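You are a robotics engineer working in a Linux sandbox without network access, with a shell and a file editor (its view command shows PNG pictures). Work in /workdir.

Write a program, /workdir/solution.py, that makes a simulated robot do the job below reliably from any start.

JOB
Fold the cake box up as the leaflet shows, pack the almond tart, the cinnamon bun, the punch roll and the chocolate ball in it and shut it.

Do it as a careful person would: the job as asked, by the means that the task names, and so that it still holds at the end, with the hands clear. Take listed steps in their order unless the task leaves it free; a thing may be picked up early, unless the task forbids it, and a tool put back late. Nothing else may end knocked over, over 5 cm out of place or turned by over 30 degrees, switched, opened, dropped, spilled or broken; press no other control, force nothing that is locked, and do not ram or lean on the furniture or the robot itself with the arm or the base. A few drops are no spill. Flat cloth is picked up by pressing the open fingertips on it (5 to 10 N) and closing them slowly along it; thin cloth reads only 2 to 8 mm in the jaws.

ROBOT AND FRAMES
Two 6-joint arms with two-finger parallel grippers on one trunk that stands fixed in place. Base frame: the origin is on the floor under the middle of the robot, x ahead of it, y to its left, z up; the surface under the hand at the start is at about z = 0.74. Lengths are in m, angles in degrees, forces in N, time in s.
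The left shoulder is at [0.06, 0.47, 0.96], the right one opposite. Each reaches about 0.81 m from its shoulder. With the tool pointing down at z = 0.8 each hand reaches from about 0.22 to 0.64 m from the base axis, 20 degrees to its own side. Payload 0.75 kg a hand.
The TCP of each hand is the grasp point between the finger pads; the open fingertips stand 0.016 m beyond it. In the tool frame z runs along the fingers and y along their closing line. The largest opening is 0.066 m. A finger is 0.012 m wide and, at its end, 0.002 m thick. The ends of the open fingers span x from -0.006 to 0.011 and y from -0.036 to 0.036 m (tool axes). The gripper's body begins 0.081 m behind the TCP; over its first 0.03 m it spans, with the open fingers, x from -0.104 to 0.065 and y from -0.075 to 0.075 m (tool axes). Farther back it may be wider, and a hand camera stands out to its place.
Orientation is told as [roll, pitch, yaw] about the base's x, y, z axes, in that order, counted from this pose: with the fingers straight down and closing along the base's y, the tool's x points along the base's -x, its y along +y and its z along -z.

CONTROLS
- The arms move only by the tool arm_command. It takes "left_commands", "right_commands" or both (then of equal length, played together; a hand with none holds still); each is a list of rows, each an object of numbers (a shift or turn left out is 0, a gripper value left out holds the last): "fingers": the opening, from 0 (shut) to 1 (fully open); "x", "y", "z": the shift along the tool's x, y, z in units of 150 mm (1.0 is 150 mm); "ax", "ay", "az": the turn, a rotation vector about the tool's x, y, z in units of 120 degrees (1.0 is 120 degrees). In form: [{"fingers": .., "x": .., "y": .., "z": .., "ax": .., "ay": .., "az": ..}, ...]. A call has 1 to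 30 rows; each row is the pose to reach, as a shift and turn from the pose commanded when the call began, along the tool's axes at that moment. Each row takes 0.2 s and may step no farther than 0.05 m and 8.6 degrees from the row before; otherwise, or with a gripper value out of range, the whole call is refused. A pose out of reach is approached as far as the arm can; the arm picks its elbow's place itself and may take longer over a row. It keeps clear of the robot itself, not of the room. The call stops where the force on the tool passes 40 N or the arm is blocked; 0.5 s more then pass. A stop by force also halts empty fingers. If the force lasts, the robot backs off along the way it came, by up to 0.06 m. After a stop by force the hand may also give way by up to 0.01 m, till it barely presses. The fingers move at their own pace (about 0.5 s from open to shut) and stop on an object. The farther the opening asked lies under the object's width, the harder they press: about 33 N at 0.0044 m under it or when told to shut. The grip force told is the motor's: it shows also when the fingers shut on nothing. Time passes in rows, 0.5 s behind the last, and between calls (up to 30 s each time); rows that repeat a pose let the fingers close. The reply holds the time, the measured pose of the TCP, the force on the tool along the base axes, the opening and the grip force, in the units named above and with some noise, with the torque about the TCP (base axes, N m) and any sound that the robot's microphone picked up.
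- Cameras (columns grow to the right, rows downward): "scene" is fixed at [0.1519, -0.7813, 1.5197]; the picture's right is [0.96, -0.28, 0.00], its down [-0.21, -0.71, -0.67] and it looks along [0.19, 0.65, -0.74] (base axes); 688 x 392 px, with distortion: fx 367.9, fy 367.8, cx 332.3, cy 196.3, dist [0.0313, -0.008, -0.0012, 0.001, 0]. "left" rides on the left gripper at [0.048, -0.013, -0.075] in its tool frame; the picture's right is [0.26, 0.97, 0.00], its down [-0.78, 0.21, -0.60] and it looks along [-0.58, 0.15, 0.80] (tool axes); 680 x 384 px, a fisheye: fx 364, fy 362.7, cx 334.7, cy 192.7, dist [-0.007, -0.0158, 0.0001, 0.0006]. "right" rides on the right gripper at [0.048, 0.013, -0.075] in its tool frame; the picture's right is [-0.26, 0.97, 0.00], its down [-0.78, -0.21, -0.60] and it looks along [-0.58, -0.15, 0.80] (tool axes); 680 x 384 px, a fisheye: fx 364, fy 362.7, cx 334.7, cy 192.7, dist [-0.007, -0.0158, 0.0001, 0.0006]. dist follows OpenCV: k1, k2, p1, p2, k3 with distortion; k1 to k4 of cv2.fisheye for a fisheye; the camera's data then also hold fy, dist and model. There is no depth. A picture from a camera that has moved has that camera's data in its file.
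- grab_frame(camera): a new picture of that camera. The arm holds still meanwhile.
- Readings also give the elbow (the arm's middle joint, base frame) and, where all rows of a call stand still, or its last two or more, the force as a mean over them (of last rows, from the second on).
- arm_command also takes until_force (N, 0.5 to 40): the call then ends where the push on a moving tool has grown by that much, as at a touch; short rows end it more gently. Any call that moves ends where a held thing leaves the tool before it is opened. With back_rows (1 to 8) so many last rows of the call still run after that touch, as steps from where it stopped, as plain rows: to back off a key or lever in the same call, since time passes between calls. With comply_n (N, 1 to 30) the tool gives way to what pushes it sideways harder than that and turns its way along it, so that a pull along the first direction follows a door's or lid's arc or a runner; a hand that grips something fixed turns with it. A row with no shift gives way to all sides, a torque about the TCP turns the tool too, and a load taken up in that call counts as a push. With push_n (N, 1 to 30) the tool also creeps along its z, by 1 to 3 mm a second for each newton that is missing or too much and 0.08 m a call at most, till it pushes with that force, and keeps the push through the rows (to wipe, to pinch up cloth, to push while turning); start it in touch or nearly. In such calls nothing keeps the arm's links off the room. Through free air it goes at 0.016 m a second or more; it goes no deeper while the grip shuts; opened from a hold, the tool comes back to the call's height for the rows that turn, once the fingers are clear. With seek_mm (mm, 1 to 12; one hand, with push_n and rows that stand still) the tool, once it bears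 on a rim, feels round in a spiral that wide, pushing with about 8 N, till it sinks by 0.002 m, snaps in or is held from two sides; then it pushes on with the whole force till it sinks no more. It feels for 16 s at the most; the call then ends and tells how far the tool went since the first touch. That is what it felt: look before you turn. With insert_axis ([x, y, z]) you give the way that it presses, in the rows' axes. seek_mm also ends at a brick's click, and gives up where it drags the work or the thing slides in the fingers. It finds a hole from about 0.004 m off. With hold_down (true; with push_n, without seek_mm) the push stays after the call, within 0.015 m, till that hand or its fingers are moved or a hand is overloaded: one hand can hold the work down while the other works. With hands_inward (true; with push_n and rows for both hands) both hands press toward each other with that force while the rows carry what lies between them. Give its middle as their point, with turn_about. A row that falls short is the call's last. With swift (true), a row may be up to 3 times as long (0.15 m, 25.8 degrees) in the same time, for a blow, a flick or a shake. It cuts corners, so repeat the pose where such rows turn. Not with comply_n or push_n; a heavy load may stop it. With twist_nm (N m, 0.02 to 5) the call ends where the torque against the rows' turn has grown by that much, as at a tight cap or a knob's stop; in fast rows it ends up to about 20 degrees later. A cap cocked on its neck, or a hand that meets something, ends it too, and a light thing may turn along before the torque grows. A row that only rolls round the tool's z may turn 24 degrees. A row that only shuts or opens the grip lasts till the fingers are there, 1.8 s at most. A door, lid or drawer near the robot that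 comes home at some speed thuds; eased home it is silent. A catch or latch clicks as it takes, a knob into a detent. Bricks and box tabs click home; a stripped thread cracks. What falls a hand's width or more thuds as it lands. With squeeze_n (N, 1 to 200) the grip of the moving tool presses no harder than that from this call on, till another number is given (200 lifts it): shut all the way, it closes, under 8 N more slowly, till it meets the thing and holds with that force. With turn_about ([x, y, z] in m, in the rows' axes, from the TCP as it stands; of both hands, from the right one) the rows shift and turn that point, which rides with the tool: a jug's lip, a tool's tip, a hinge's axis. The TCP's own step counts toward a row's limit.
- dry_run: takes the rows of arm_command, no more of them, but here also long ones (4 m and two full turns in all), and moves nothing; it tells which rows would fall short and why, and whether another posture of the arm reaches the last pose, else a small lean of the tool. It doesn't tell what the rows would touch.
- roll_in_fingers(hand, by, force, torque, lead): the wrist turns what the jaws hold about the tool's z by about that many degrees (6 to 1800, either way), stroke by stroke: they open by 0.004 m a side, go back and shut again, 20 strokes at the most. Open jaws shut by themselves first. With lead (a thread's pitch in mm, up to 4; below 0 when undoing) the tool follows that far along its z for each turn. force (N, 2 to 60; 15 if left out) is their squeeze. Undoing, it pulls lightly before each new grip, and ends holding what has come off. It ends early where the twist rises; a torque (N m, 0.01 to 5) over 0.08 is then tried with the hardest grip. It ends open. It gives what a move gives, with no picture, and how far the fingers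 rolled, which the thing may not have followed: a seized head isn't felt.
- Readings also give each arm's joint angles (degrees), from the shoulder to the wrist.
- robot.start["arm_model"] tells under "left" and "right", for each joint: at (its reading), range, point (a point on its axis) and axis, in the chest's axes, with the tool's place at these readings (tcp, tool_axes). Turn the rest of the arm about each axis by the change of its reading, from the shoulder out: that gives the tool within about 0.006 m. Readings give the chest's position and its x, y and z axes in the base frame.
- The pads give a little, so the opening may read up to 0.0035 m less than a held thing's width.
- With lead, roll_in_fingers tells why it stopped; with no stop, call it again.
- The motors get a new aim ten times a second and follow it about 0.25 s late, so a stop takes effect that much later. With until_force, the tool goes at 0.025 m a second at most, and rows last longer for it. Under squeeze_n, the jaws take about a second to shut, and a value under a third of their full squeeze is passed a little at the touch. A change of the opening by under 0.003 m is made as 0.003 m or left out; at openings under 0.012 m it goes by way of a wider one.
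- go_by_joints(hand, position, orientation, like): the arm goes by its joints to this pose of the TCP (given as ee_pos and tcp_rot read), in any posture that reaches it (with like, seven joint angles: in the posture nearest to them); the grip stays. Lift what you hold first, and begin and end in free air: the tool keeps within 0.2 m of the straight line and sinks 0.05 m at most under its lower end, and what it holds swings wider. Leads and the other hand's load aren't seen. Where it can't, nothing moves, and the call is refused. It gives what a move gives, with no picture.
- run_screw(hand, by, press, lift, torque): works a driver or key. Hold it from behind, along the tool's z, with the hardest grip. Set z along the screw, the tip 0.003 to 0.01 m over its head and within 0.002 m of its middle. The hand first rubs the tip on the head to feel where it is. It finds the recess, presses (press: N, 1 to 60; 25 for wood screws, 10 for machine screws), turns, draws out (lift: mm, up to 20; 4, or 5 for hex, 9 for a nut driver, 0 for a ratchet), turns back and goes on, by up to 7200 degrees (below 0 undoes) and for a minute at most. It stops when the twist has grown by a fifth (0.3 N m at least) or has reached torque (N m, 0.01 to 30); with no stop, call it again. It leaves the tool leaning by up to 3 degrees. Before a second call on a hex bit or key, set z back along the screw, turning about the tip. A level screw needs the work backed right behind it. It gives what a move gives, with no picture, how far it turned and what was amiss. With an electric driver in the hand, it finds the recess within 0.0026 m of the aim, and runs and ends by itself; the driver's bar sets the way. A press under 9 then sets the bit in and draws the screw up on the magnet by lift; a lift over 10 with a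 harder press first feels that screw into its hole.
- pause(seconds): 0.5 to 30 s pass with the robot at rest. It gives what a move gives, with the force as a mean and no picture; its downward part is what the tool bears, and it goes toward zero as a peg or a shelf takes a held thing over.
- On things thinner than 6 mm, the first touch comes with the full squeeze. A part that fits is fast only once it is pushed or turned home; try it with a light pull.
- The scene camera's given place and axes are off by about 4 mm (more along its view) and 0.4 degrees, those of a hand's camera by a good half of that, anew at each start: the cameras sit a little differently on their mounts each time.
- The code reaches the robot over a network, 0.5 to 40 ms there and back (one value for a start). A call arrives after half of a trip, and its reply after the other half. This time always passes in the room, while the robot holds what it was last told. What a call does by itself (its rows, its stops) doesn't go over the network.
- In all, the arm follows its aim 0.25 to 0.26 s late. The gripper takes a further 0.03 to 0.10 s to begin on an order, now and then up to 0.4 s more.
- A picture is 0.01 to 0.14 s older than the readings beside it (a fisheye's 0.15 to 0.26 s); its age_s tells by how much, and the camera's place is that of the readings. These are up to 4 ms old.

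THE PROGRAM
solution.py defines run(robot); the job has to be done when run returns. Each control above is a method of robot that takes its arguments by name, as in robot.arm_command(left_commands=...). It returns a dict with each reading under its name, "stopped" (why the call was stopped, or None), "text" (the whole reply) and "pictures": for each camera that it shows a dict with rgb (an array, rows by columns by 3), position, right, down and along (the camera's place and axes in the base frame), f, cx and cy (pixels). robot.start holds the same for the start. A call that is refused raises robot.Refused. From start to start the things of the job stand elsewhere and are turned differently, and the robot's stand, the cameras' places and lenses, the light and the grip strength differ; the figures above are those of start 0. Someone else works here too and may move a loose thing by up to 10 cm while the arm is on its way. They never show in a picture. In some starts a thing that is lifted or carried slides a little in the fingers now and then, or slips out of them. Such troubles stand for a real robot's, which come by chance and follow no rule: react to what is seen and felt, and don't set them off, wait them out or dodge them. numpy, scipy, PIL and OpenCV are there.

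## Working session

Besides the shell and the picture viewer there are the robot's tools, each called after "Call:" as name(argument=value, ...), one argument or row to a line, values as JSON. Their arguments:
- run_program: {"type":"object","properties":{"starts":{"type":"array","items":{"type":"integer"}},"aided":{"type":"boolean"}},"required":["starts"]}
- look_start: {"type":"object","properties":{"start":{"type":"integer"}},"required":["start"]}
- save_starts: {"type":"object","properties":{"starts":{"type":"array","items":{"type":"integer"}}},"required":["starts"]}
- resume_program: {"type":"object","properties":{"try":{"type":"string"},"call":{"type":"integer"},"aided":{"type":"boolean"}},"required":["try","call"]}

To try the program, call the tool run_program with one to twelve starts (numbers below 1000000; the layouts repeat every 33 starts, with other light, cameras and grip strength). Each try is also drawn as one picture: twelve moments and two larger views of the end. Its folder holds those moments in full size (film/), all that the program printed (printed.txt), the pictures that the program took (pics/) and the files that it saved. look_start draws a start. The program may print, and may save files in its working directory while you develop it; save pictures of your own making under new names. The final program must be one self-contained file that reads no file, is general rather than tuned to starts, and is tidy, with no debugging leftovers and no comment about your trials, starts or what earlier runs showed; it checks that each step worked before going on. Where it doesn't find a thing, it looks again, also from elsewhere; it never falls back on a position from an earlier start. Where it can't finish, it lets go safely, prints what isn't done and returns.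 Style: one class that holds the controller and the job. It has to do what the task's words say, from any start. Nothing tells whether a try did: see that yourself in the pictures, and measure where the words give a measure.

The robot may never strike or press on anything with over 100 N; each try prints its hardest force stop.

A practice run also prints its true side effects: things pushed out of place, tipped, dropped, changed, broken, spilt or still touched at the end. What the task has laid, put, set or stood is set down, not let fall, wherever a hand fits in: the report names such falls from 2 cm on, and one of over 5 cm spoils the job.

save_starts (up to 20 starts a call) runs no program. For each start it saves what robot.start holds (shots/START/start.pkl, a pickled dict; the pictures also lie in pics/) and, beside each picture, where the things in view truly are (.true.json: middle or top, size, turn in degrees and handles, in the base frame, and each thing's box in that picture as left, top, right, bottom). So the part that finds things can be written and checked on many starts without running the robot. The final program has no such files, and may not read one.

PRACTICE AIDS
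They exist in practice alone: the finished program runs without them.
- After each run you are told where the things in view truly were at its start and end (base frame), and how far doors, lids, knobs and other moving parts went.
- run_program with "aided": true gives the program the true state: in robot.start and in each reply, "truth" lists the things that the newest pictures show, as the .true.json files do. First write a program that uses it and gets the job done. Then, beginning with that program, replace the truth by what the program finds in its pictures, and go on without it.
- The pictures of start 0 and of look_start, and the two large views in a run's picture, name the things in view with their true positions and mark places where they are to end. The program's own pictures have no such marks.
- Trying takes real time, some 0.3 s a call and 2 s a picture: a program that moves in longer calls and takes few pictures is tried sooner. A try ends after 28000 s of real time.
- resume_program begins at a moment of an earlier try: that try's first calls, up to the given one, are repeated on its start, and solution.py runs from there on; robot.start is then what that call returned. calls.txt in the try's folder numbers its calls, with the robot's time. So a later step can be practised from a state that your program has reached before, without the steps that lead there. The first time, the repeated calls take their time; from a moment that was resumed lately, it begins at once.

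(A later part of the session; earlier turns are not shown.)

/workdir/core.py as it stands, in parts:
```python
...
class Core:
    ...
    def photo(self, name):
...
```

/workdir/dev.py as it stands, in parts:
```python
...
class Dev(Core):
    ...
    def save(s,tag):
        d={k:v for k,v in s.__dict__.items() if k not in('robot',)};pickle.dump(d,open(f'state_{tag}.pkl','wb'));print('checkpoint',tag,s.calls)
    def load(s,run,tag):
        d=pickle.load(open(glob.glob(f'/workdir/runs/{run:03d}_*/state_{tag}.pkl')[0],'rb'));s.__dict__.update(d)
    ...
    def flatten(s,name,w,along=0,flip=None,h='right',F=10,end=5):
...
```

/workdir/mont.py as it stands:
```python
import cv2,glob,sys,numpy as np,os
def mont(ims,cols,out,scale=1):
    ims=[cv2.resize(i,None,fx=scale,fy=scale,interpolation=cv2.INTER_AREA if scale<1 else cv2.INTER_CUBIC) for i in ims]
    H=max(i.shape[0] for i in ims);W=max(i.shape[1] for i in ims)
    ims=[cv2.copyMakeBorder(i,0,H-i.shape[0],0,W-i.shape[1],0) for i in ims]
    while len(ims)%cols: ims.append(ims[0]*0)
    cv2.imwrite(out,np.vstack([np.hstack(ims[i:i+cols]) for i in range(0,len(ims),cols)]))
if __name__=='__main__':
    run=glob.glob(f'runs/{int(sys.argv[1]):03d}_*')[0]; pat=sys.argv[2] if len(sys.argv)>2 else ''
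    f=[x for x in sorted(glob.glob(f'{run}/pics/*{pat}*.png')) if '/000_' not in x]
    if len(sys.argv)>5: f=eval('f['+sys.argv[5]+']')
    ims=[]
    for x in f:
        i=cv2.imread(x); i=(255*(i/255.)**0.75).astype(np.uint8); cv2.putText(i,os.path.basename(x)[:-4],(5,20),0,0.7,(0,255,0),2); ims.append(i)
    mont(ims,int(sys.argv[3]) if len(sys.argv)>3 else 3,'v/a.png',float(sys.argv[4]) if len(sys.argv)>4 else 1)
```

View /workdir/v/a.png

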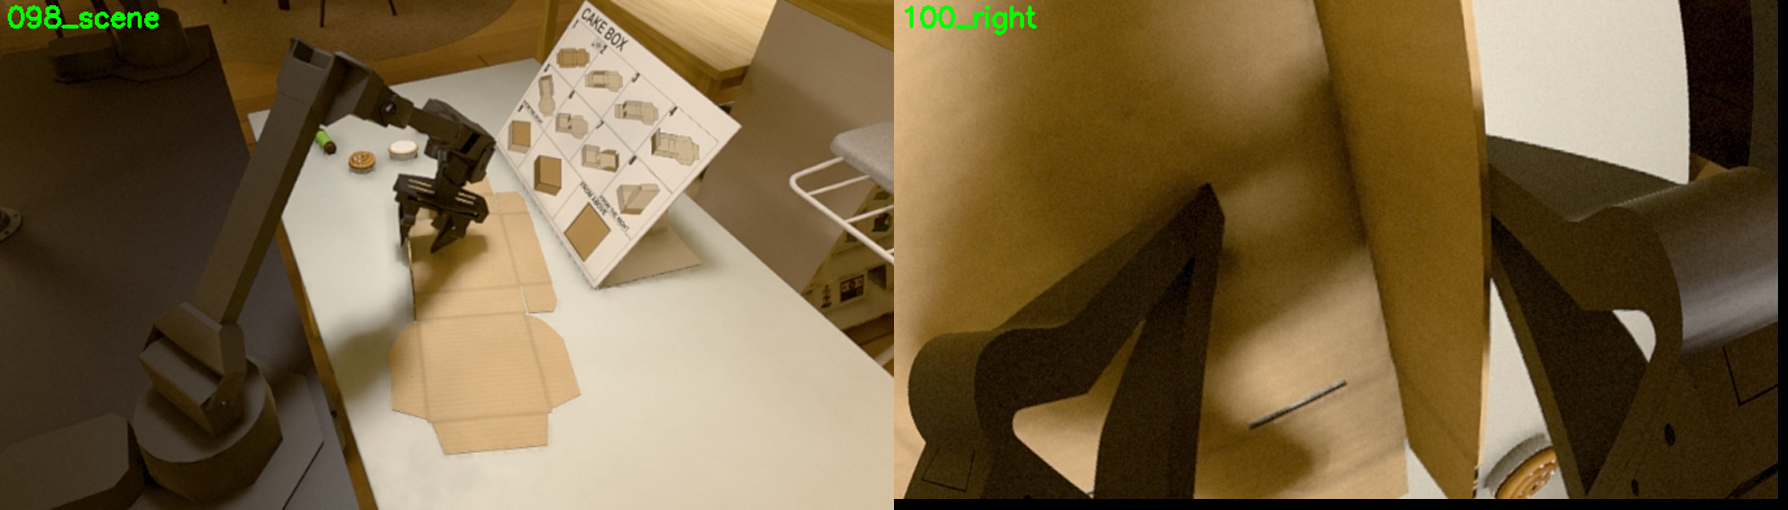

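```bash
cd /workdir; cat > solution.py <<'E'
import sys;sys.path.insert(0,'/workdir')
from dev import *
def run(robot):
    s=Dev(robot);s.load(20,'a');h='right'
    s.flatten('side+',52.1,F=20);s.photo('scene');s.save('b')
E
```

```text
(no output)
```

Call:
resume_program(
  try="020_start12",
  call=72,
  aided=true,
)

```text
start 12: the program ran to its end; ended at 103 s after 16 calls; force stops 0; side effects: none; picture: runs/022_start12/film.png
truly, at the start (base frame, m): cake box middle [0.43, -0.204, 0.741], turned 166.0 degrees; almond tart middle [0.461, 0.078, 0.752], turned -9.0 degrees; cake box inside top [0.43, -0.205, 0.742], turned 166.0 degrees; cinnamon bun middle [0.375, 0.073, 0.753], turned 63.0 degrees; punch roll middle [0.327, 0.167, 0.752], turned -82.0 degrees; chocolate ball middle [0.531, 0.148, 0.756], turned -118.0 degrees; cake box right side middle [0.324, -0.177, 0.741], turned to -0.0 degrees (shut 90.0, open 0.0); cake box front wall middle [0.457, -0.094, 0.741], turned to -0.0 degrees (shut 90.0, open 0.0); cake box right front ear middle [0.351, -0.067, 0.741], turned to -0.0 degrees (shut 90.0, open 0.0); cake box back wall middle [0.403, -0.314, 0.741], turned to -0.0 degrees (shut 90.0, open 0.0); cake box right back ear middle [0.297, -0.287, 0.741], turned to 0.0 degrees (shut 90.0, open 0.0); cake box wall top middle [0.464, -0.066, 0.741], turned to -0.0 degrees (shut 90.0, open 0.0); cake box left side middle [0.536, -0.23, 0.741], turned to -0.0 degrees (shut 90.0, open 0.0); cake box inner wall middle [0.471, -0.039, 0.741], turned to -0.0 degrees (shut 90.0, open 0.0); cake box left front ear middle [0.563, -0.119, 0.741], turned to -0.0 degrees (shut 90.0, open 0.0); cake box left back ear middle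 [0.509, -0.339, 0.741], turned to 0.0 degrees (shut 90.0, open 0.0)
truly, at the end (base frame, m): cake box middle [0.451, -0.21, 0.741], turned 165.0 degrees; almond tart middle [0.461, 0.078, 0.752], turned -9.0 degrees; cake box inside top [0.451, -0.211, 0.742], turned 165.0 degrees; cinnamon bun middle [0.375, 0.073, 0.753], turned 63.0 degrees; punch roll middle [0.327, 0.167, 0.752], turned -82.0 degrees; chocolate ball middle [0.531, 0.148, 0.756], turned -118.0 degrees; cake box right side middle [0.363, -0.186, 0.766], turned to 72.6 degrees (shut 90.0, open 0.0); cake box right front ear middle [0.392, -0.076, 0.765], turned to -1.2 degrees (shut 90.0, open 0.0); cake box right back ear middle [0.333, -0.294, 0.765], turned to -1.2 degrees (shut 90.0, open 0.0); cake box front wall middle [0.481, -0.101, 0.741], turned to 0.0 degrees (shut 90.0, open 0.0); cake box back wall middle [0.421, -0.319, 0.741], turned to -0.0 degrees (shut 90.0, open 0.0); cake box wall top middle [0.488, -0.073, 0.741], turned to -0.0 degrees (shut 90.0, open 0.0); cake box inner wall middle [0.496, -0.046, 0.741], turned to -0.0 degrees (shut 90.0, open 0.0); cake box left side middle [0.557, -0.239, 0.741], turned to 0.1 degrees (shut 90.0, open 0.0); cake box left front ear middle [0.586, -0.129, 0.741], turned to 0.3 degrees (shut 90.0, open 0.0); cake box left back ear middle [0.527, -0.347, 0.741], turned to 0.2 degrees (shut 90.0, open 0.0)
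truly, parts that move: cake box right side turns from 90 (shut) to 0 (open) degrees: -0 at the start, -0 to 137.9 on the way, 72.6 at the end; cake box front wall turns from 90 (shut) to 0 (open) degrees: -0 at the start, -0 to 0.3 on the way, 0 at the end; cake box right front ear turns from 90 (shut) to 0 (open) degrees: -0 at the start, -1.2 to -0 on the way, -1.2 at the end; cake box back wall turns from 90 (shut) to 0 (open) degrees: -0 at the start, -0 to 0.1 on the way, -0 at the end; cake box right back ear turns from 90 (shut) to 0 (open) degrees: 0 at the start, -1.2 to 0 on the way, -1.2 at the end; cake box wall top turns from 90 (shut) to 0 (open) degrees: -0 at the start, -0.1 to -0 on the way, -0 at the end; cake box left side turns from 90 (shut) to 0 (open) degrees: -0 at the start, -0 to 0.1 on the way, 0.1 at the end; cake box inner wall turns from 90 (shut) to 0 (open) degrees: -0 at the start, -0 to -0 on the way, -0 at the end
[75] near: tips [94.2 -2.  11.1] [28.2 -1.9 11. ] op 66.0 F [-4.7, -4.1, 3.8] g 0.1 | box [ 443. -206.  741.] 165.0 0 {'side+': 68.6} 
[76] down: tips [93.  -1.1  3.4] [27.2 -1.6  3.3] op 65.8 F [-2.3, 0.4, 12.7] g 0.1 | box [ 444. -206.  741.] 165.0 0 {'side+': 68.5} 
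[77] push 10 12: tips [92.4 -0.6 14.2] [27.5 -1.2  3.3] op 65.8 F [-4.7, -2.0, 12.5] g 0.1 | box [ 444. -206.  741.] 165.0 0 {'side+': 78.1} 
[78] push 2 22: tips [85.6 -0.4 24.8] [28.3 -1.1  3.4] op 61.1 F [-7.0, -2.8, 13.1] g 0.0 | box [ 444. -206.  741.] 165.0 0 {'side+': 91.1} 
[79] push -8 22: tips [78.  -0.8 24.4] [30.8 -1.1  3.3] op 51.7 F [-10.2, -5.1, 15.7] g 0.1 | box [ 444. -206.  741.] 165.0 0 {'side+': 100.8} 
[80] push -16 17: tips [72.  -0.7 20.2] [32.7 -1.   3.4] op 42.7 F [1.8, 2.7, 12.4] g 0.0 | box [ 446. -207.  741.] 165.0 0 {'side+': 105.9} 
[81] push -21 10: tips [68.9 -0.6 13.6] [34.  -0.8  3.2] op 36.4 F [-0.2, 1.3, 14.5] g 0.2 | box [ 447. -207.  741.] 165.0 0 {'side+': 118.2} 
[82] push -23 5: tips [67.4 -0.8  8.9] [33.9 -0.9  3.3] op 34.0 F [0.9, 3.0, 12.3] g 2.0 | box [ 447. -207.  741.] 165.0 0 {'side+': 137.9, 'ear+': -0.9, 'heel+': -0.9} 
[86] back: tips [90.6 -2.4 14.6] [26.1 -2.9  3.5] op 65.5 F [7.3, 5.0, 7.8] g 0.0 | box [ 454. -207.  741.] 164.0 0 {'side+': 72.7, 'ear+': -1.2, 'heel+': -1.2} 
[87] off: tips [93.5  0.1 71.1] [28.   0.1 71. ] op 65.5 F [5.6, 3.9, -2.8] g 0.0 | box [ 451. -210.  741.] 165.0 0 {'side+': 72.6, 'ear+': -1.2, 'heel+': -1.2} 
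checkpoint b 88
```

```bash
cd /workdir && ls && wc -l core.py dev.py && cat core.py
```

```text
__pycache__
cal.pkl
cal1.py
cal2.py
cal3.py
core.py
dev.py
fing.py
fing2.py
fing3.py
fing4.py
kin.py
lib.py
mont.py
mosaic.py
pics
plat.py
rect.py
runs
shots
show.py
solution.py
start0
tab.py
tab2.py
v
vis0.py
  493 core.py
  113 dev.py
  606 total
import cv2
import numpy as np
from scipy.ndimage import map_coordinates
from scipy.spatial.transform import Rotation

# Lengths are in millimetres and angles in degrees, except in calls to the robot.
TABLE = 740.0
HANDS = ('left', 'right')
SIDE = {'right': 1, 'left': -1}
DOWN = np.diag([-1.0, 1.0, -1.0])
EX, EY, EZ = np.eye(3)

# The arm: upper arm (forward, up), forearm, wrist to TCP.
UPPER, FORE, HAND = np.array([59.6, 0.0, 300.0]), 300.0, 199.7
TIP = np.array([3.7, 0.0, 16.0])
# Silhouette lines of the finger nearer to the hand camera and of the farther one.
FINGER_LINES = np.array([
    [[[9, 4.4, 14], [14, 18.1, -14]], [[7, -0.2, 16], [1.5, -0.25, 16]], [[-1.45, 0, 14], [-3.95, 0, -14]]],
    [[[9, 5.6, 14], [14, 20.5, -14]], [[7, -0.25, 16], [1.5, -0.25, 16]], [[-1.15, 0, 14], [-7.0, 0, -14]]]])


def mirrored(half):
    return half + [(-x, y) for x, y in half[::-1]]


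def blank():
    """The panels of the box: name -> (parent, point on the crease, crease axis, outline), lying flat.

    The origin is the middle of the floor; y runs towards the lid and x towards the right side.
    """
    panels = {
        'floor': (None, (0, 0), (1, 0), mirrored([(83.5, -87.1), (83.5, 87.1)])),
        'front': ('floor', (0, -87.1), (-1, 0), mirrored([(84.3, -139.2), (84.3, -87.1)])),
        'top': ('front', (0, -139.2), (-1, 0), mirrored([(81.3, -143.9), (82.5, -139.2)])),
        'inner': ('top', (0, -143.9), (-1, 0), mirrored(
            [(29.5, -194.5), (30.5, -196.2), (62, -196.2), (63, -194.5), (78.5, -194.5), (81.3, -143.9)])),
        'back': ('floor', (0, 87.1), (1, 0), mirrored([(83, 87.1), (83, 139.3)])),
        'lid': ('back', (0, 139.3), (1, 0), mirrored([(80.3, 139.3), (80.3, 307)])),
        'flap': ('lid', (0, 307), (1, 0), mirrored([(75, 307), (64, 352.4)])),
    }
    for s, tag in ((1, '+'), (-1, '-')):
        for name, parent, point, axis, outline in (
                ('side', 'floor', (83.5, 0), (0, -s), [(83.5, -84.7), (135.6, -84.7), (135.6, 84.7), (83.5, 84.7)]),
                ('ear', 'side' + tag, (110, -84.7), (-1, 0),
                 [(86, -144.4), (124.5, -144.4), (134.5, -126), (134.5, -84.7), (86, -84.7)]),
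                ('heel', 'side' + tag, (110, 84.7), (1, 0),
                 [(86.3, 84.7), (134.5, 84.7), (134.5, 122.5), (124.3, 142), (86.3, 142)]),
                ('wing', 'lid', (80.3, 222), (0, -s),
                 [(80.3, 143.8), (88, 146.5), (96, 152), (110.3, 168), (124.3, 192), (124.3, 284.6), (80.3, 302)])):
            panels[name + tag] = (parent, (s * point[0], point[1]), axis, [(s * x, y) for x, y in outline][::s])
    return panels


PANELS = blank()
NAMES = list(PANELS)
SLOTS = [[(s * 28, -84), (s * 28, -80.3), (s * 64.5, -80.3), (s * 64.5, -84)][::s] for s in (1, -1)]

# Layout of the estimated state: for each arm its joint offsets, base shift and camera mount;
# the scene camera's mount; the box's place (x, y, yaw) and its creases; the error of one picture.
ARM = {'left': 0, 'right': 15}
SCENE, BOX, SHOT, SIZE = 30, 36, 52, 58
CREASE = {name: BOX + 2 + i for i, name in enumerate(NAMES) if i}


def turn(axis, angle=None):
    """Rotation matrix about a unit axis, or of a rotation vector."""
    axis = np.asarray(axis, float)
    return cv2.Rodrigues(np.radians(axis if angle is None else axis * angle))[0]


def turn_vector(R):
    return Rotation.from_matrix(R).as_rotvec(degrees=True)


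def unit(v):
    v = np.asarray(v, float)
    return v / (np.linalg.norm(v, axis=-1, keepdims=True) + 1e-12)


def wrap(angle):
    return (angle + 180) % 360 - 180


def chain(hand, q):
    """TCP, tool axes and the (point, axis) of each joint at joint angles q."""
    s = SIDE[hand]
    shoulder = np.array([60.0, -470.0 * s, 960.0])
    A = turn(EZ, s * q[0])
    elbow = shoulder + A @ turn(EY, q[1]) @ UPPER
    F = A @ turn(EY, q[1] + q[2])
    wrist = elbow + FORE * F[:, 2]
    G = F @ turn(EZ, s * q[3])
    R = G @ turn(EY, q[4]) @ turn(EZ, s * q[5])
    joints = [(shoulder, s * EZ), (shoulder, A[:, 1]), (elbow, A[:, 1]),
              (wrist, s * F[:, 2]), (wrist, G[:, 1]), (wrist, s * R[:, 2])]
    return wrist + HAND * R[:, 2], R, joints


def solve(hand, p, R, like=None):
    """Joint angles of a tool pose, in the wrist posture nearest to `like`; None out of reach."""
    s = SIDE[hand]
    w = p - HAND * R[:, 2] - [60.0, -470.0 * s, 960.0]
    d, upper = np.linalg.norm(w), np.linalg.norm(UPPER)
    if not 60 < d < upper + FORE:
        return None
    heading, slope = np.degrees([np.arctan2(w[1], w[0]), np.arctan2(np.hypot(w[0], w[1]), w[2])])
    lift = slope - np.degrees(np.arccos((upper ** 2 + d * d - FORE ** 2) / (2 * upper * d))
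                              + np.arctan2(UPPER[0], UPPER[2]))
    fore = slope + np.degrees(np.arccos((FORE ** 2 + d * d - upper ** 2) / (2 * FORE * d)))
    M = (turn(EZ, heading) @ turn(EY, fore)).T @ R
    bend, roll = np.degrees([np.arccos(np.clip(M[2, 2], -1, 1)), np.arctan2(M[1, 2], M[0, 2])])
    if like is not None and abs(wrap(s * roll - like[3])) > 90:
        bend, roll = -bend, wrap(roll + 180)
    N = (turn(EZ, roll) @ turn(EY, bend)).T @ M
    return np.array([s * heading, lift, fore - lift, s * roll, bend, s * np.degrees(np.arctan2(N[1, 0], N[0, 0]))])


def servo_error(hand, q, press=0.0):
    """How far each joint sags past its command while the tool presses down, and how far friction holds it back."""
    p, R, joints = chain(hand, q)
    shoulder, elbow, wrist = joints[0][0], joints[2][0], joints[3][0]
    weights = [(shoulder + 0.65 * (elbow - shoulder), 8.8, 1), (elbow + 0.6 * (wrist - elbow), 8.3, 2),
               (wrist + R @ [-8, 0, 90], 7.4, 5), (p + R @ TIP, -press, 5)]
    load = np.array([sum(w * (a[1] * (c[0] - o[0]) - a[0] * (c[1] - o[1])) for c, w, k in weights if k >= j) / 1000
                     for j, (o, a) in enumerate(joints)])
    return load * [0, 0.152, 0.145, 0.85, 0.8, 0], np.array([0.24, 0.3 + 0.055 * abs(load[1]), 0.46, 0.15, 0.1, 0.38])


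def project(lens, position, axes, points):
    """Pixels of points for a camera at `position` whose `axes` are its right, down and along."""
    x, y, z = np.moveaxis((points - position) @ axes, -1, 0)
    k = lens['dist']
    if lens['model'] == 'fisheye':
        r = np.hypot(x, y) + 1e-9
        t = np.arctan2(r, z)
        scale = t * np.polyval([k[3], k[2], k[1], k[0], 1], t * t) / r
        u, v, unseen = x * scale, y * scale, t > 1.35
    else:
        x, y = x / np.maximum(z, 1), y / np.maximum(z, 1)
        r = x * x + y * y
        scale = np.polyval([k[4], k[1], k[0], 1], r)
        u = x * scale + 2 * k[2] * x * y + k[3] * (r + 2 * x * x)
        v = y * scale + 2 * k[3] * x * y + k[2] * (r + 2 * y * y)
        unseen = r > 2.5
    pixels = np.stack([u * lens['f'] + lens['cx'], v * lens['fy'] + lens['cy']], -1)
    pixels[unseen] = -1000
    return pixels


def panel_frames(x):
    """For each panel the rotation and shift that take its flat coordinates to the base frame."""
    frames = {'floor': (turn(EZ, x[BOX + 2]), np.array([x[BOX], x[BOX + 1], TABLE + 1]))}
    for name in NAMES[1:]:
        parent, point, axis, _ = PANELS[name]
        R, t = frames[parent]
        folded = R @ turn([*axis, 0], x[CREASE[name]])
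        frames[name] = folded, t + (R - folded) @ [*point, 0]
    return frames


def inside(outline, points):
    a = np.asarray(outline, float)
    b = np.roll(a, -1, 0)
    x, y = points[:, :1], points[:, 1:2]
    spans = (a[:, 1] > y) != (b[:, 1] > y)
    return (spans & (x < a[:, 0] + (y - a[:, 1]) * (b[:, 0] - a[:, 0]) / (b[:, 1] - a[:, 1] + 1e-9))).sum(1) % 2 == 1


def first_hit(frames, origin, points):
    """Distance along the rays from origin through the points to the nearest card, and that panel's index."""
    rays = unit(points - origin)
    depth, which = np.full(len(rays), np.inf), np.full(len(rays), -1)
    for i, name in enumerate(NAMES):
        R, t = frames[name]
        o, d = (origin - t) @ R, rays @ R
        s = -o[2] / np.where(abs(d[:, 2]) < 1e-9, 1e-9, d[:, 2])
        at = o[:2] + s[:, None] * d[:, :2]
        hit = (s > 0) & (s < depth) & inside(PANELS[name][3], at)
        if not i:
            hit &= ~inside(SLOTS[0], at) & ~inside(SLOTS[1], at)
        depth[hit], which[hit] = s[hit], i
    return depth, which


def edge_samples(step=5.0):
    """Points along all panel edges: panel index, flat place, direction and inward normal."""
    index, place, along = [], [], []
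    for i, outline in list(enumerate(p[3] for p in PANELS.values())) + [(0, s) for s in SLOTS]:
        corners = np.array(outline, float)
        for a, b in zip(corners, np.roll(corners, -1, 0)):
            length = np.linalg.norm(b - a)
            count = int((length - 3) / step)
            for k in range(count):
                index.append(i)
                place.append([*(a + unit(b - a) * (1.5 + (length - 3) * (k + 0.5) / count)), 0])
                along.append([*unit(b - a), 0])
    return np.array(index), np.array(place), np.array(along), np.cross(EZ, along)


EDGE_PANEL, EDGE_PLACE, EDGE_ALONG, EDGE_INWARD = edge_samples()


class Core:
    def __init__(self, robot):
        self.robot = robot
        self.reading = robot.start
        self.x = np.zeros(SIZE)
        arm = [1, 0.7, 0.7, 3, 3, 4, 6, 6, 4, 0.9, 0.9, 3.4, 0.25, 0.25, 0.25]
        self.P = np.diag(np.square(arm * 2 + [4, 4, 10, 0.5, 0.5, 0.5] + [15, 15, 3] + [0.01] * 13 + [1] * 6))
        self.aim = {}
        self.way = {hand: np.zeros(6) for hand in HANDS}
        self.goal = {}
        self.press = {hand: 0.0 for hand in HANDS}
        self.calls = 0

    # ---- where the hands and cameras truly are

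    def joints(self, hand):
        r = self.reading
        R = Rotation.from_euler('xyz', r[hand + '_tcp_rot'], degrees=True).as_matrix() @ DOWN
        told = np.delete(r[hand + '_joint angles'], 2)
        q = solve(hand, 1000 * np.array(r[hand + '_ee_pos']), R, told)
        return told if q is None or abs(q - told).max() > 0.5 else q

    def tool(self, hand, q=None, x=None):
        x = (self.x if x is None else x)[ARM[hand]:]
        p, R, _ = chain(hand, (self.joints(hand) if q is None else q) + x[:6])
        return p + x[6:9], R

    def joints_for(self, hand, p, R, like=None):
        x = self.x[ARM[hand]:]
        q = solve(hand, p - x[6:9], R, like)
        return None if q is None else q - x[:6]

    def opening(self, hand):
        return 1000 * self.reading[hand + '_opening']

    @staticmethod
    def mount(hand, x):
        """Place and axes of a hand's camera in its tool frame."""
        s, x = SIDE[hand], x[ARM[hand]:]
        axes = np.array([[-0.2560 * s, -0.7757, -0.5768], [0.9667, -0.2054 * s, -0.1527 * s], [0, -0.5967, 0.8025]])
        return np.array([48, 12.45 * s, -74.6]) + axes @ x[9:12], axes @ turn(x[12:15])

    def camera(self, shot, x=None):
        x = self.x if x is None else x
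        if shot['name'] == 'scene':
            axes = np.c_[shot['right'], shot['down'], shot['along']]
            return 1000 * np.array(shot['position']) + axes @ x[SCENE:SCENE + 3], axes @ turn(x[SCENE + 3:SCENE + 6])
        p, R = self.tool(shot['name'], shot['joints'], x)
        place, axes = self.mount(shot['name'], x)
        return p + R @ place + x[SHOT:SHOT + 3], turn(x[SHOT + 3:SHOT + 6]) @ R @ axes

    def call(self, control, **arguments):
        self.calls += 1
        reply = getattr(self.robot, control)(**arguments)
        if 'time' in reply:
            self.reading = reply
        self.reply = reply
        return reply

    def photo(self, name):
        if name != 'scene':
            self.call('pause', seconds=0.5)
        shot = dict(self.call('grab_frame', camera=name)['pictures'][name], name=name)
        if name != 'scene':
            shot['joints'], shot['opening'] = self.joints(name), self.opening(name)
        self.x[SHOT:] = 0
        self.P[SHOT:], self.P[:, SHOT:] = 0, 0
        self.P[SHOT:, SHOT:] = np.diag(np.square([0.5] * 3 + [0.12] * 3))
        return shot

    # ---- fitting the model to pictures

    def fit(self, shot, find_edges, rounds=7):
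        """Updates the state from the edges in one picture; returns the share of them that agree.

        find_edges(x, spread) gives a function from a state to pixels, and for each of those the pixel found in
        the picture, the edge's normal there and whether it was found.
        """
        x, P = self.x.copy(), self.P.copy()
        information = np.linalg.inv(self.P)
        for k in range(rounds):
            spread = P + self.P * 0.3 ** k
            pixels, normal, search = find_edges(x)
            if len(normal) < 8:
                return 0.0
            here = pixels(x)
            J = np.zeros((len(here), SIZE))
            for i in self.free(shot):
                J[:, i] = ((pixels(x + 0.01 * np.eye(SIZE)[i]) - here) * normal).sum(1) / 0.01
            sigma = np.sqrt(np.einsum('ij,jk,ik->i', J, spread, J))
            offset, found = search(here, np.clip(2.5 * sigma + 2.5, 3, 45))
            step = np.zeros(SIZE)
            for scale in (1, 0.5, 0.25, 0.25):
                noise = np.hypot(0.7, scale * sigma)
                weight = found / (1 + ((offset - J @ step) / noise) ** 2) / (4 * noise ** 2)
                P = np.linalg.inv(information + J.T @ (J * weight[:, None]))
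                step = P @ (J.T @ (weight * offset) - information @ (x - self.x))
            x = x + step
        self.x, self.P = x, (P + P.T) / 2
        self.debug = here, normal, offset, found
        return float(np.mean(abs(offset - J @ step)[found] < 1.5)) if found.any() else 0.0

    @staticmethod
    def free(shot):
        own = range(SCENE, BOX) if shot['name'] == 'scene' else \
            [*range(ARM[shot['name']], ARM[shot['name']] + 15), *range(SHOT, SIZE)]
        return [*own, *range(BOX, SHOT)]

    @staticmethod
    def profiles(image, pixels, normal, reach=48, outside=0.0):
        steps = np.arange(-reach, reach + 0.1, 0.5)
        at = pixels[:, None] + normal[:, None] * steps[:, None]
        return steps, map_coordinates(image, [at[..., 1], at[..., 0]], order=1, cval=outside)

    @staticmethod
    def best_step(steps, score, width, least):
        """The strongest peak of each row of scores within the width, preferring near ones."""
        peak = (score[:, 1:-1] >= score[:, :-2]) & (score[:, 1:-1] > score[:, 2:]) & (score[:, :-2] > 0) & (score[:, 2:] > 0)
        near = np.clip(1 - 0.5 * (steps[1:-1] / width[:, None]) ** 2, 0, 1) * (abs(steps[1:-1]) <= width[:, None])
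        rated = np.where(peak & (score[:, 1:-1] > least), np.minimum(score[:, 1:-1], 6 * least) * near + 0.01 * score[:, 1:-1] * (near > 0), 0)
        k, i = rated.argmax(1) + 1, np.arange(len(score))
        a, b, c = score[i, k - 1], score[i, k], score[i, k + 1]
        return steps[k] + np.clip(0.25 * (a - c) / np.minimum(a - 2 * b + c, -1e-9), -0.5, 0.5), rated.max(1) > 0

    def fit_fingers(self, shot):
        hand = shot['name']
        points, along, core = [], [], []
        for s, lines in zip((SIDE[hand], -SIDE[hand]), FINGER_LINES):
            pad = np.array([0, s * shot['opening'] / 2, 0])
            for a, b in lines * [1, s, 1]:
                for t in np.linspace(0, 1, 10 if abs(a[2] - b[2]) else 5):
                    points.append(pad + a + t * (b - a))
                    along.append(unit(b - a))
                    core.append(pad + [4, 0.5 * s, 0])
        points, along, core = np.array(points), np.array(along), np.array(core)
        grey = cv2.GaussianBlur(shot['rgb'].astype(np.float32).mean(2), (0, 0), 0.7)

        def find_edges(x):
            def pixels(state, at=points):
                return project(shot, *self.mount(hand, state), at)
            normal = unit(pixels(x, points + 0.1 * along) - pixels(x)) @ [[0, -1], [1, 0]]
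            normal *= -np.sign(((pixels(x, core) - pixels(x)) * normal).sum(1))[:, None]

            def search(here, width):
                steps, values = self.profiles(grey, here, normal)
                rise = (values[:, 4:] - values[:, :-4]) * (values[:, :-4] < 0.6 * values[:, 4:])
                return self.best_step(steps[2:-2], rise, width, 20)
            return pixels, normal, search
        return self.fit(shot, find_edges)

    def fit_box(self, shot, inner_edges=True):
        rgb = cv2.GaussianBlur(shot['rgb'].astype(np.float32), (0, 0), 0.8)
        tint = np.log((rgb[..., 0] + 8) / (rgb[..., 2] + 8))
        blue, light = np.log(rgb[..., 2] + 8), np.log(rgb.mean(2) + 8)
        bright = rgb.max(2)
        dark = cv2.dilate((bright < 0.27 * np.percentile(bright, 90)).astype(np.float32), np.ones((5, 5)))
        height, width_ = bright.shape

        def find_edges(x):
            frames = panel_frames(x)
            eye, axes = self.camera(shot, x)
            R = np.array([frames[n][0] for n in NAMES])[EDGE_PANEL]
            shift = np.array([frames[n][1] for n in NAMES])[EDGE_PANEL]
            points = np.einsum('nij,nj->ni', R, EDGE_PLACE) + shift
            along, inward = np.einsum('nij,nj->ni', R, EDGE_ALONG), np.einsum('nij,nj->ni', R, EDGE_INWARD)
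            ray, distance = unit(points - eye), np.linalg.norm(points - eye, axis=1)
            across = unit(np.cross(ray, along))
            facing = (across * inward).sum(1)
            across *= np.sign(facing)[:, None]
            # The silhouette is the edge of whichever face of the card lies farther out.
            place = EDGE_PLACE - 0.8 * np.sign((across * R[:, :, 2]).sum(1))[:, None] * EZ
            gap = across * (distance * 1.6 / shot['f'])[:, None]
            depth_in, own = first_hit(frames, eye, points + gap)
            depth_out, behind = first_hit(frames, eye, points - gap)
            far_out = first_hit(frames, eye, points - 2.2 * gap)[1]
            uv = project(shot, eye, axes, points)
            seen = (own == EDGE_PANEL) & (abs(facing) > 0.1) & (uv > 3).all(1) & (uv < [width_ - 4, height - 4]).all(1)
            outline = (behind < 0) & (far_out < 0)
            normals = np.array([frames[n][0][:, 2] for n in NAMES])
            bent = abs((normals[behind] * R[:, :, 2]).sum(1)) < 0.85
            overlap = (behind >= 0) & (far_out == behind) & (depth_out > distance + 8) & bent
            use = seen & (outline | (overlap & inner_edges))
            panel, place, outline = EDGE_PANEL[use], place[use], outline[use]
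            normal = unit(project(shot, eye, axes, points[use] + 0.1 * along[use]) - uv[use]) @ [[0, -1], [1, 0]]
            normal *= np.sign(((project(shot, eye, axes, (points + gap)[use]) - uv[use]) * normal).sum(1))[:, None]

            def pixels(state):
                moved = panel_frames(state)
                turned = np.array([moved[n][0] for n in NAMES])[panel]
                at = np.einsum('nij,nj->ni', turned, place) + np.array([moved[n][1] for n in NAMES])[panel]
                return project(shot, *self.camera(shot, state), at)

            def search(here, width):
                def rise(image):
                    values = self.profiles(image, here, normal)[1]
                    return values[:, 6:] - values[:, :-6]
                steps, hidden = self.profiles(dark, here, normal, outside=1.0)
                score = np.where(outline[:, None], np.minimum(rise(tint), -2 * rise(blue)),
                                 abs(rise(light)) * (abs(rise(tint)) < 0.2))
                score[(hidden[:, 6:] > 0) | (hidden[:, :-6] > 0)] = 0
                self.debug_kind = outline
                return self.best_step(steps[3:-3], score, width, 0.08)
            return pixels, normal, search
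        return self.fit(shot, find_edges)

    def loosen(self, shift=0.0, yaw=0.0, **creases):
        for i, sigma in [(BOX, shift), (BOX + 1, shift), (BOX + 2, yaw)]:
            self.P[i, i] += sigma ** 2

    def expect(self, name, angle, sigma):
        i = CREASE[name]
        self.x[i] = angle
        self.P[i], self.P[:, i] = 0, 0
        self.P[i, i] = sigma ** 2

    # ---- moving

    def jump(self, hand, q):
        """Goes by the joints to these angles, which also fixes the pose commanded."""
        way = np.sign(q - self.joints(hand))
        sag, friction = servo_error(hand, q)
        aim = q - sag + friction * way
        p, R, _ = chain(hand, aim)
        position, orientation = np.round(p / 1000, 5), Rotation.from_matrix(R @ DOWN).as_euler('xyz', degrees=True)
        self.call('go_by_joints', hand=hand, position=position.tolist(), orientation=orientation.tolist(),
                  like=np.insert(q, 2, 0).tolist())
        self.aim[hand], self.way[hand], self.goal[hand] = aim, way, q

    def send(self, plans, **options):
        """Plays rows of (joint aims, opening in mm or None) for one or both hands."""
        count = max(map(len, plans.values()))
        for first in range(0, count, 30):
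            commands = {}
            for hand, plan in plans.items():
                p0, R0, _ = chain(hand, self.aim[hand])
                rows = []
                for k in range(first, min(first + 30, count)):
                    aim, opening = plan[min(k, len(plan) - 1)]
                    p, R, _ = chain(hand, aim)
                    row = dict(zip(('x', 'y', 'z', 'ax', 'ay', 'az'),
                                   [*((p - p0) @ R0 / 150).tolist(), *(turn_vector(R0.T @ R) / 120).tolist()]))
                    if opening is not None:
                        row['fingers'] = float(np.clip(opening / 66, 0, 1))
                    rows.append(row)
                commands[hand + '_commands'] = rows
                self.aim[hand] = aim
            if self.call('arm_command', **commands, **options)['stopped']:
                for hand in plans:
                    self.aim[hand] = self.goal[hand] = self.joints(hand)
                return False
        return True

    def plan(self, hand, poses, speed=25.0, spin=6.5, press=0.0):
        """Rows that take the tool through (TCP, axes, opening) poses, making up for sag and friction."""
        q, rows = self.goal[hand], []
        p0, R0 = self.tool(hand, q)
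        way, before, pressed = self.way[hand], None, self.press[hand]
        for p, R, opening in poses:
            twist = turn_vector(R @ R0.T)
            count = int(np.ceil(max(1, np.linalg.norm(p - p0) / speed, np.linalg.norm(twist) / spin,
                                    abs(press - pressed) / 6)))
            for t in np.arange(1, count + 1) / count:
                new = self.joints_for(hand, p0 + t * (p - p0), turn(twist * t) @ R0, q)
                if new is None:
                    raise ValueError(f'out of reach {p}')
                way = np.where(abs(new - q) > 0.02, np.sign(new - q), way)
                q = new
                sag, friction = servo_error(hand, q, pressed + t * (press - pressed))
                rows.append((q - sag + friction * way,
                             opening if before is None or opening is None else before + t * (opening - before)))
            p0, R0, before, pressed = p, R, opening, press
        self.goal[hand], self.way[hand], self.press[hand] = q, way, press
        return rows

    def move(self, hand, poses, speed=25.0, spin=6.5, press=0.0, wait=0, **options):
        rows = self.plan(hand, poses, speed, spin, press)
        return self.send({hand: rows + rows[-1:] * wait}, **options)

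    def trim(self, hand, tolerance=0.7, tries=4):
        """Nudges the joints until the tool has come to its goal."""
        goal = self.goal[hand]
        friction = servo_error(hand, goal)[1]
        for _ in range(tries):
            error = goal - self.joints(hand)
            off = abs(error) * [9, 9, 6, 3.5, 3.5, 1] > 0.6 * tolerance
            if not off.any():
                break
            way = np.where(off, np.sign(error), self.way[hand])
            aim = self.aim[hand] + off * error + 0.8 * friction * (way - self.way[hand])
            self.way[hand] = way
            self.send({hand: [(aim, None)] * 2})
```

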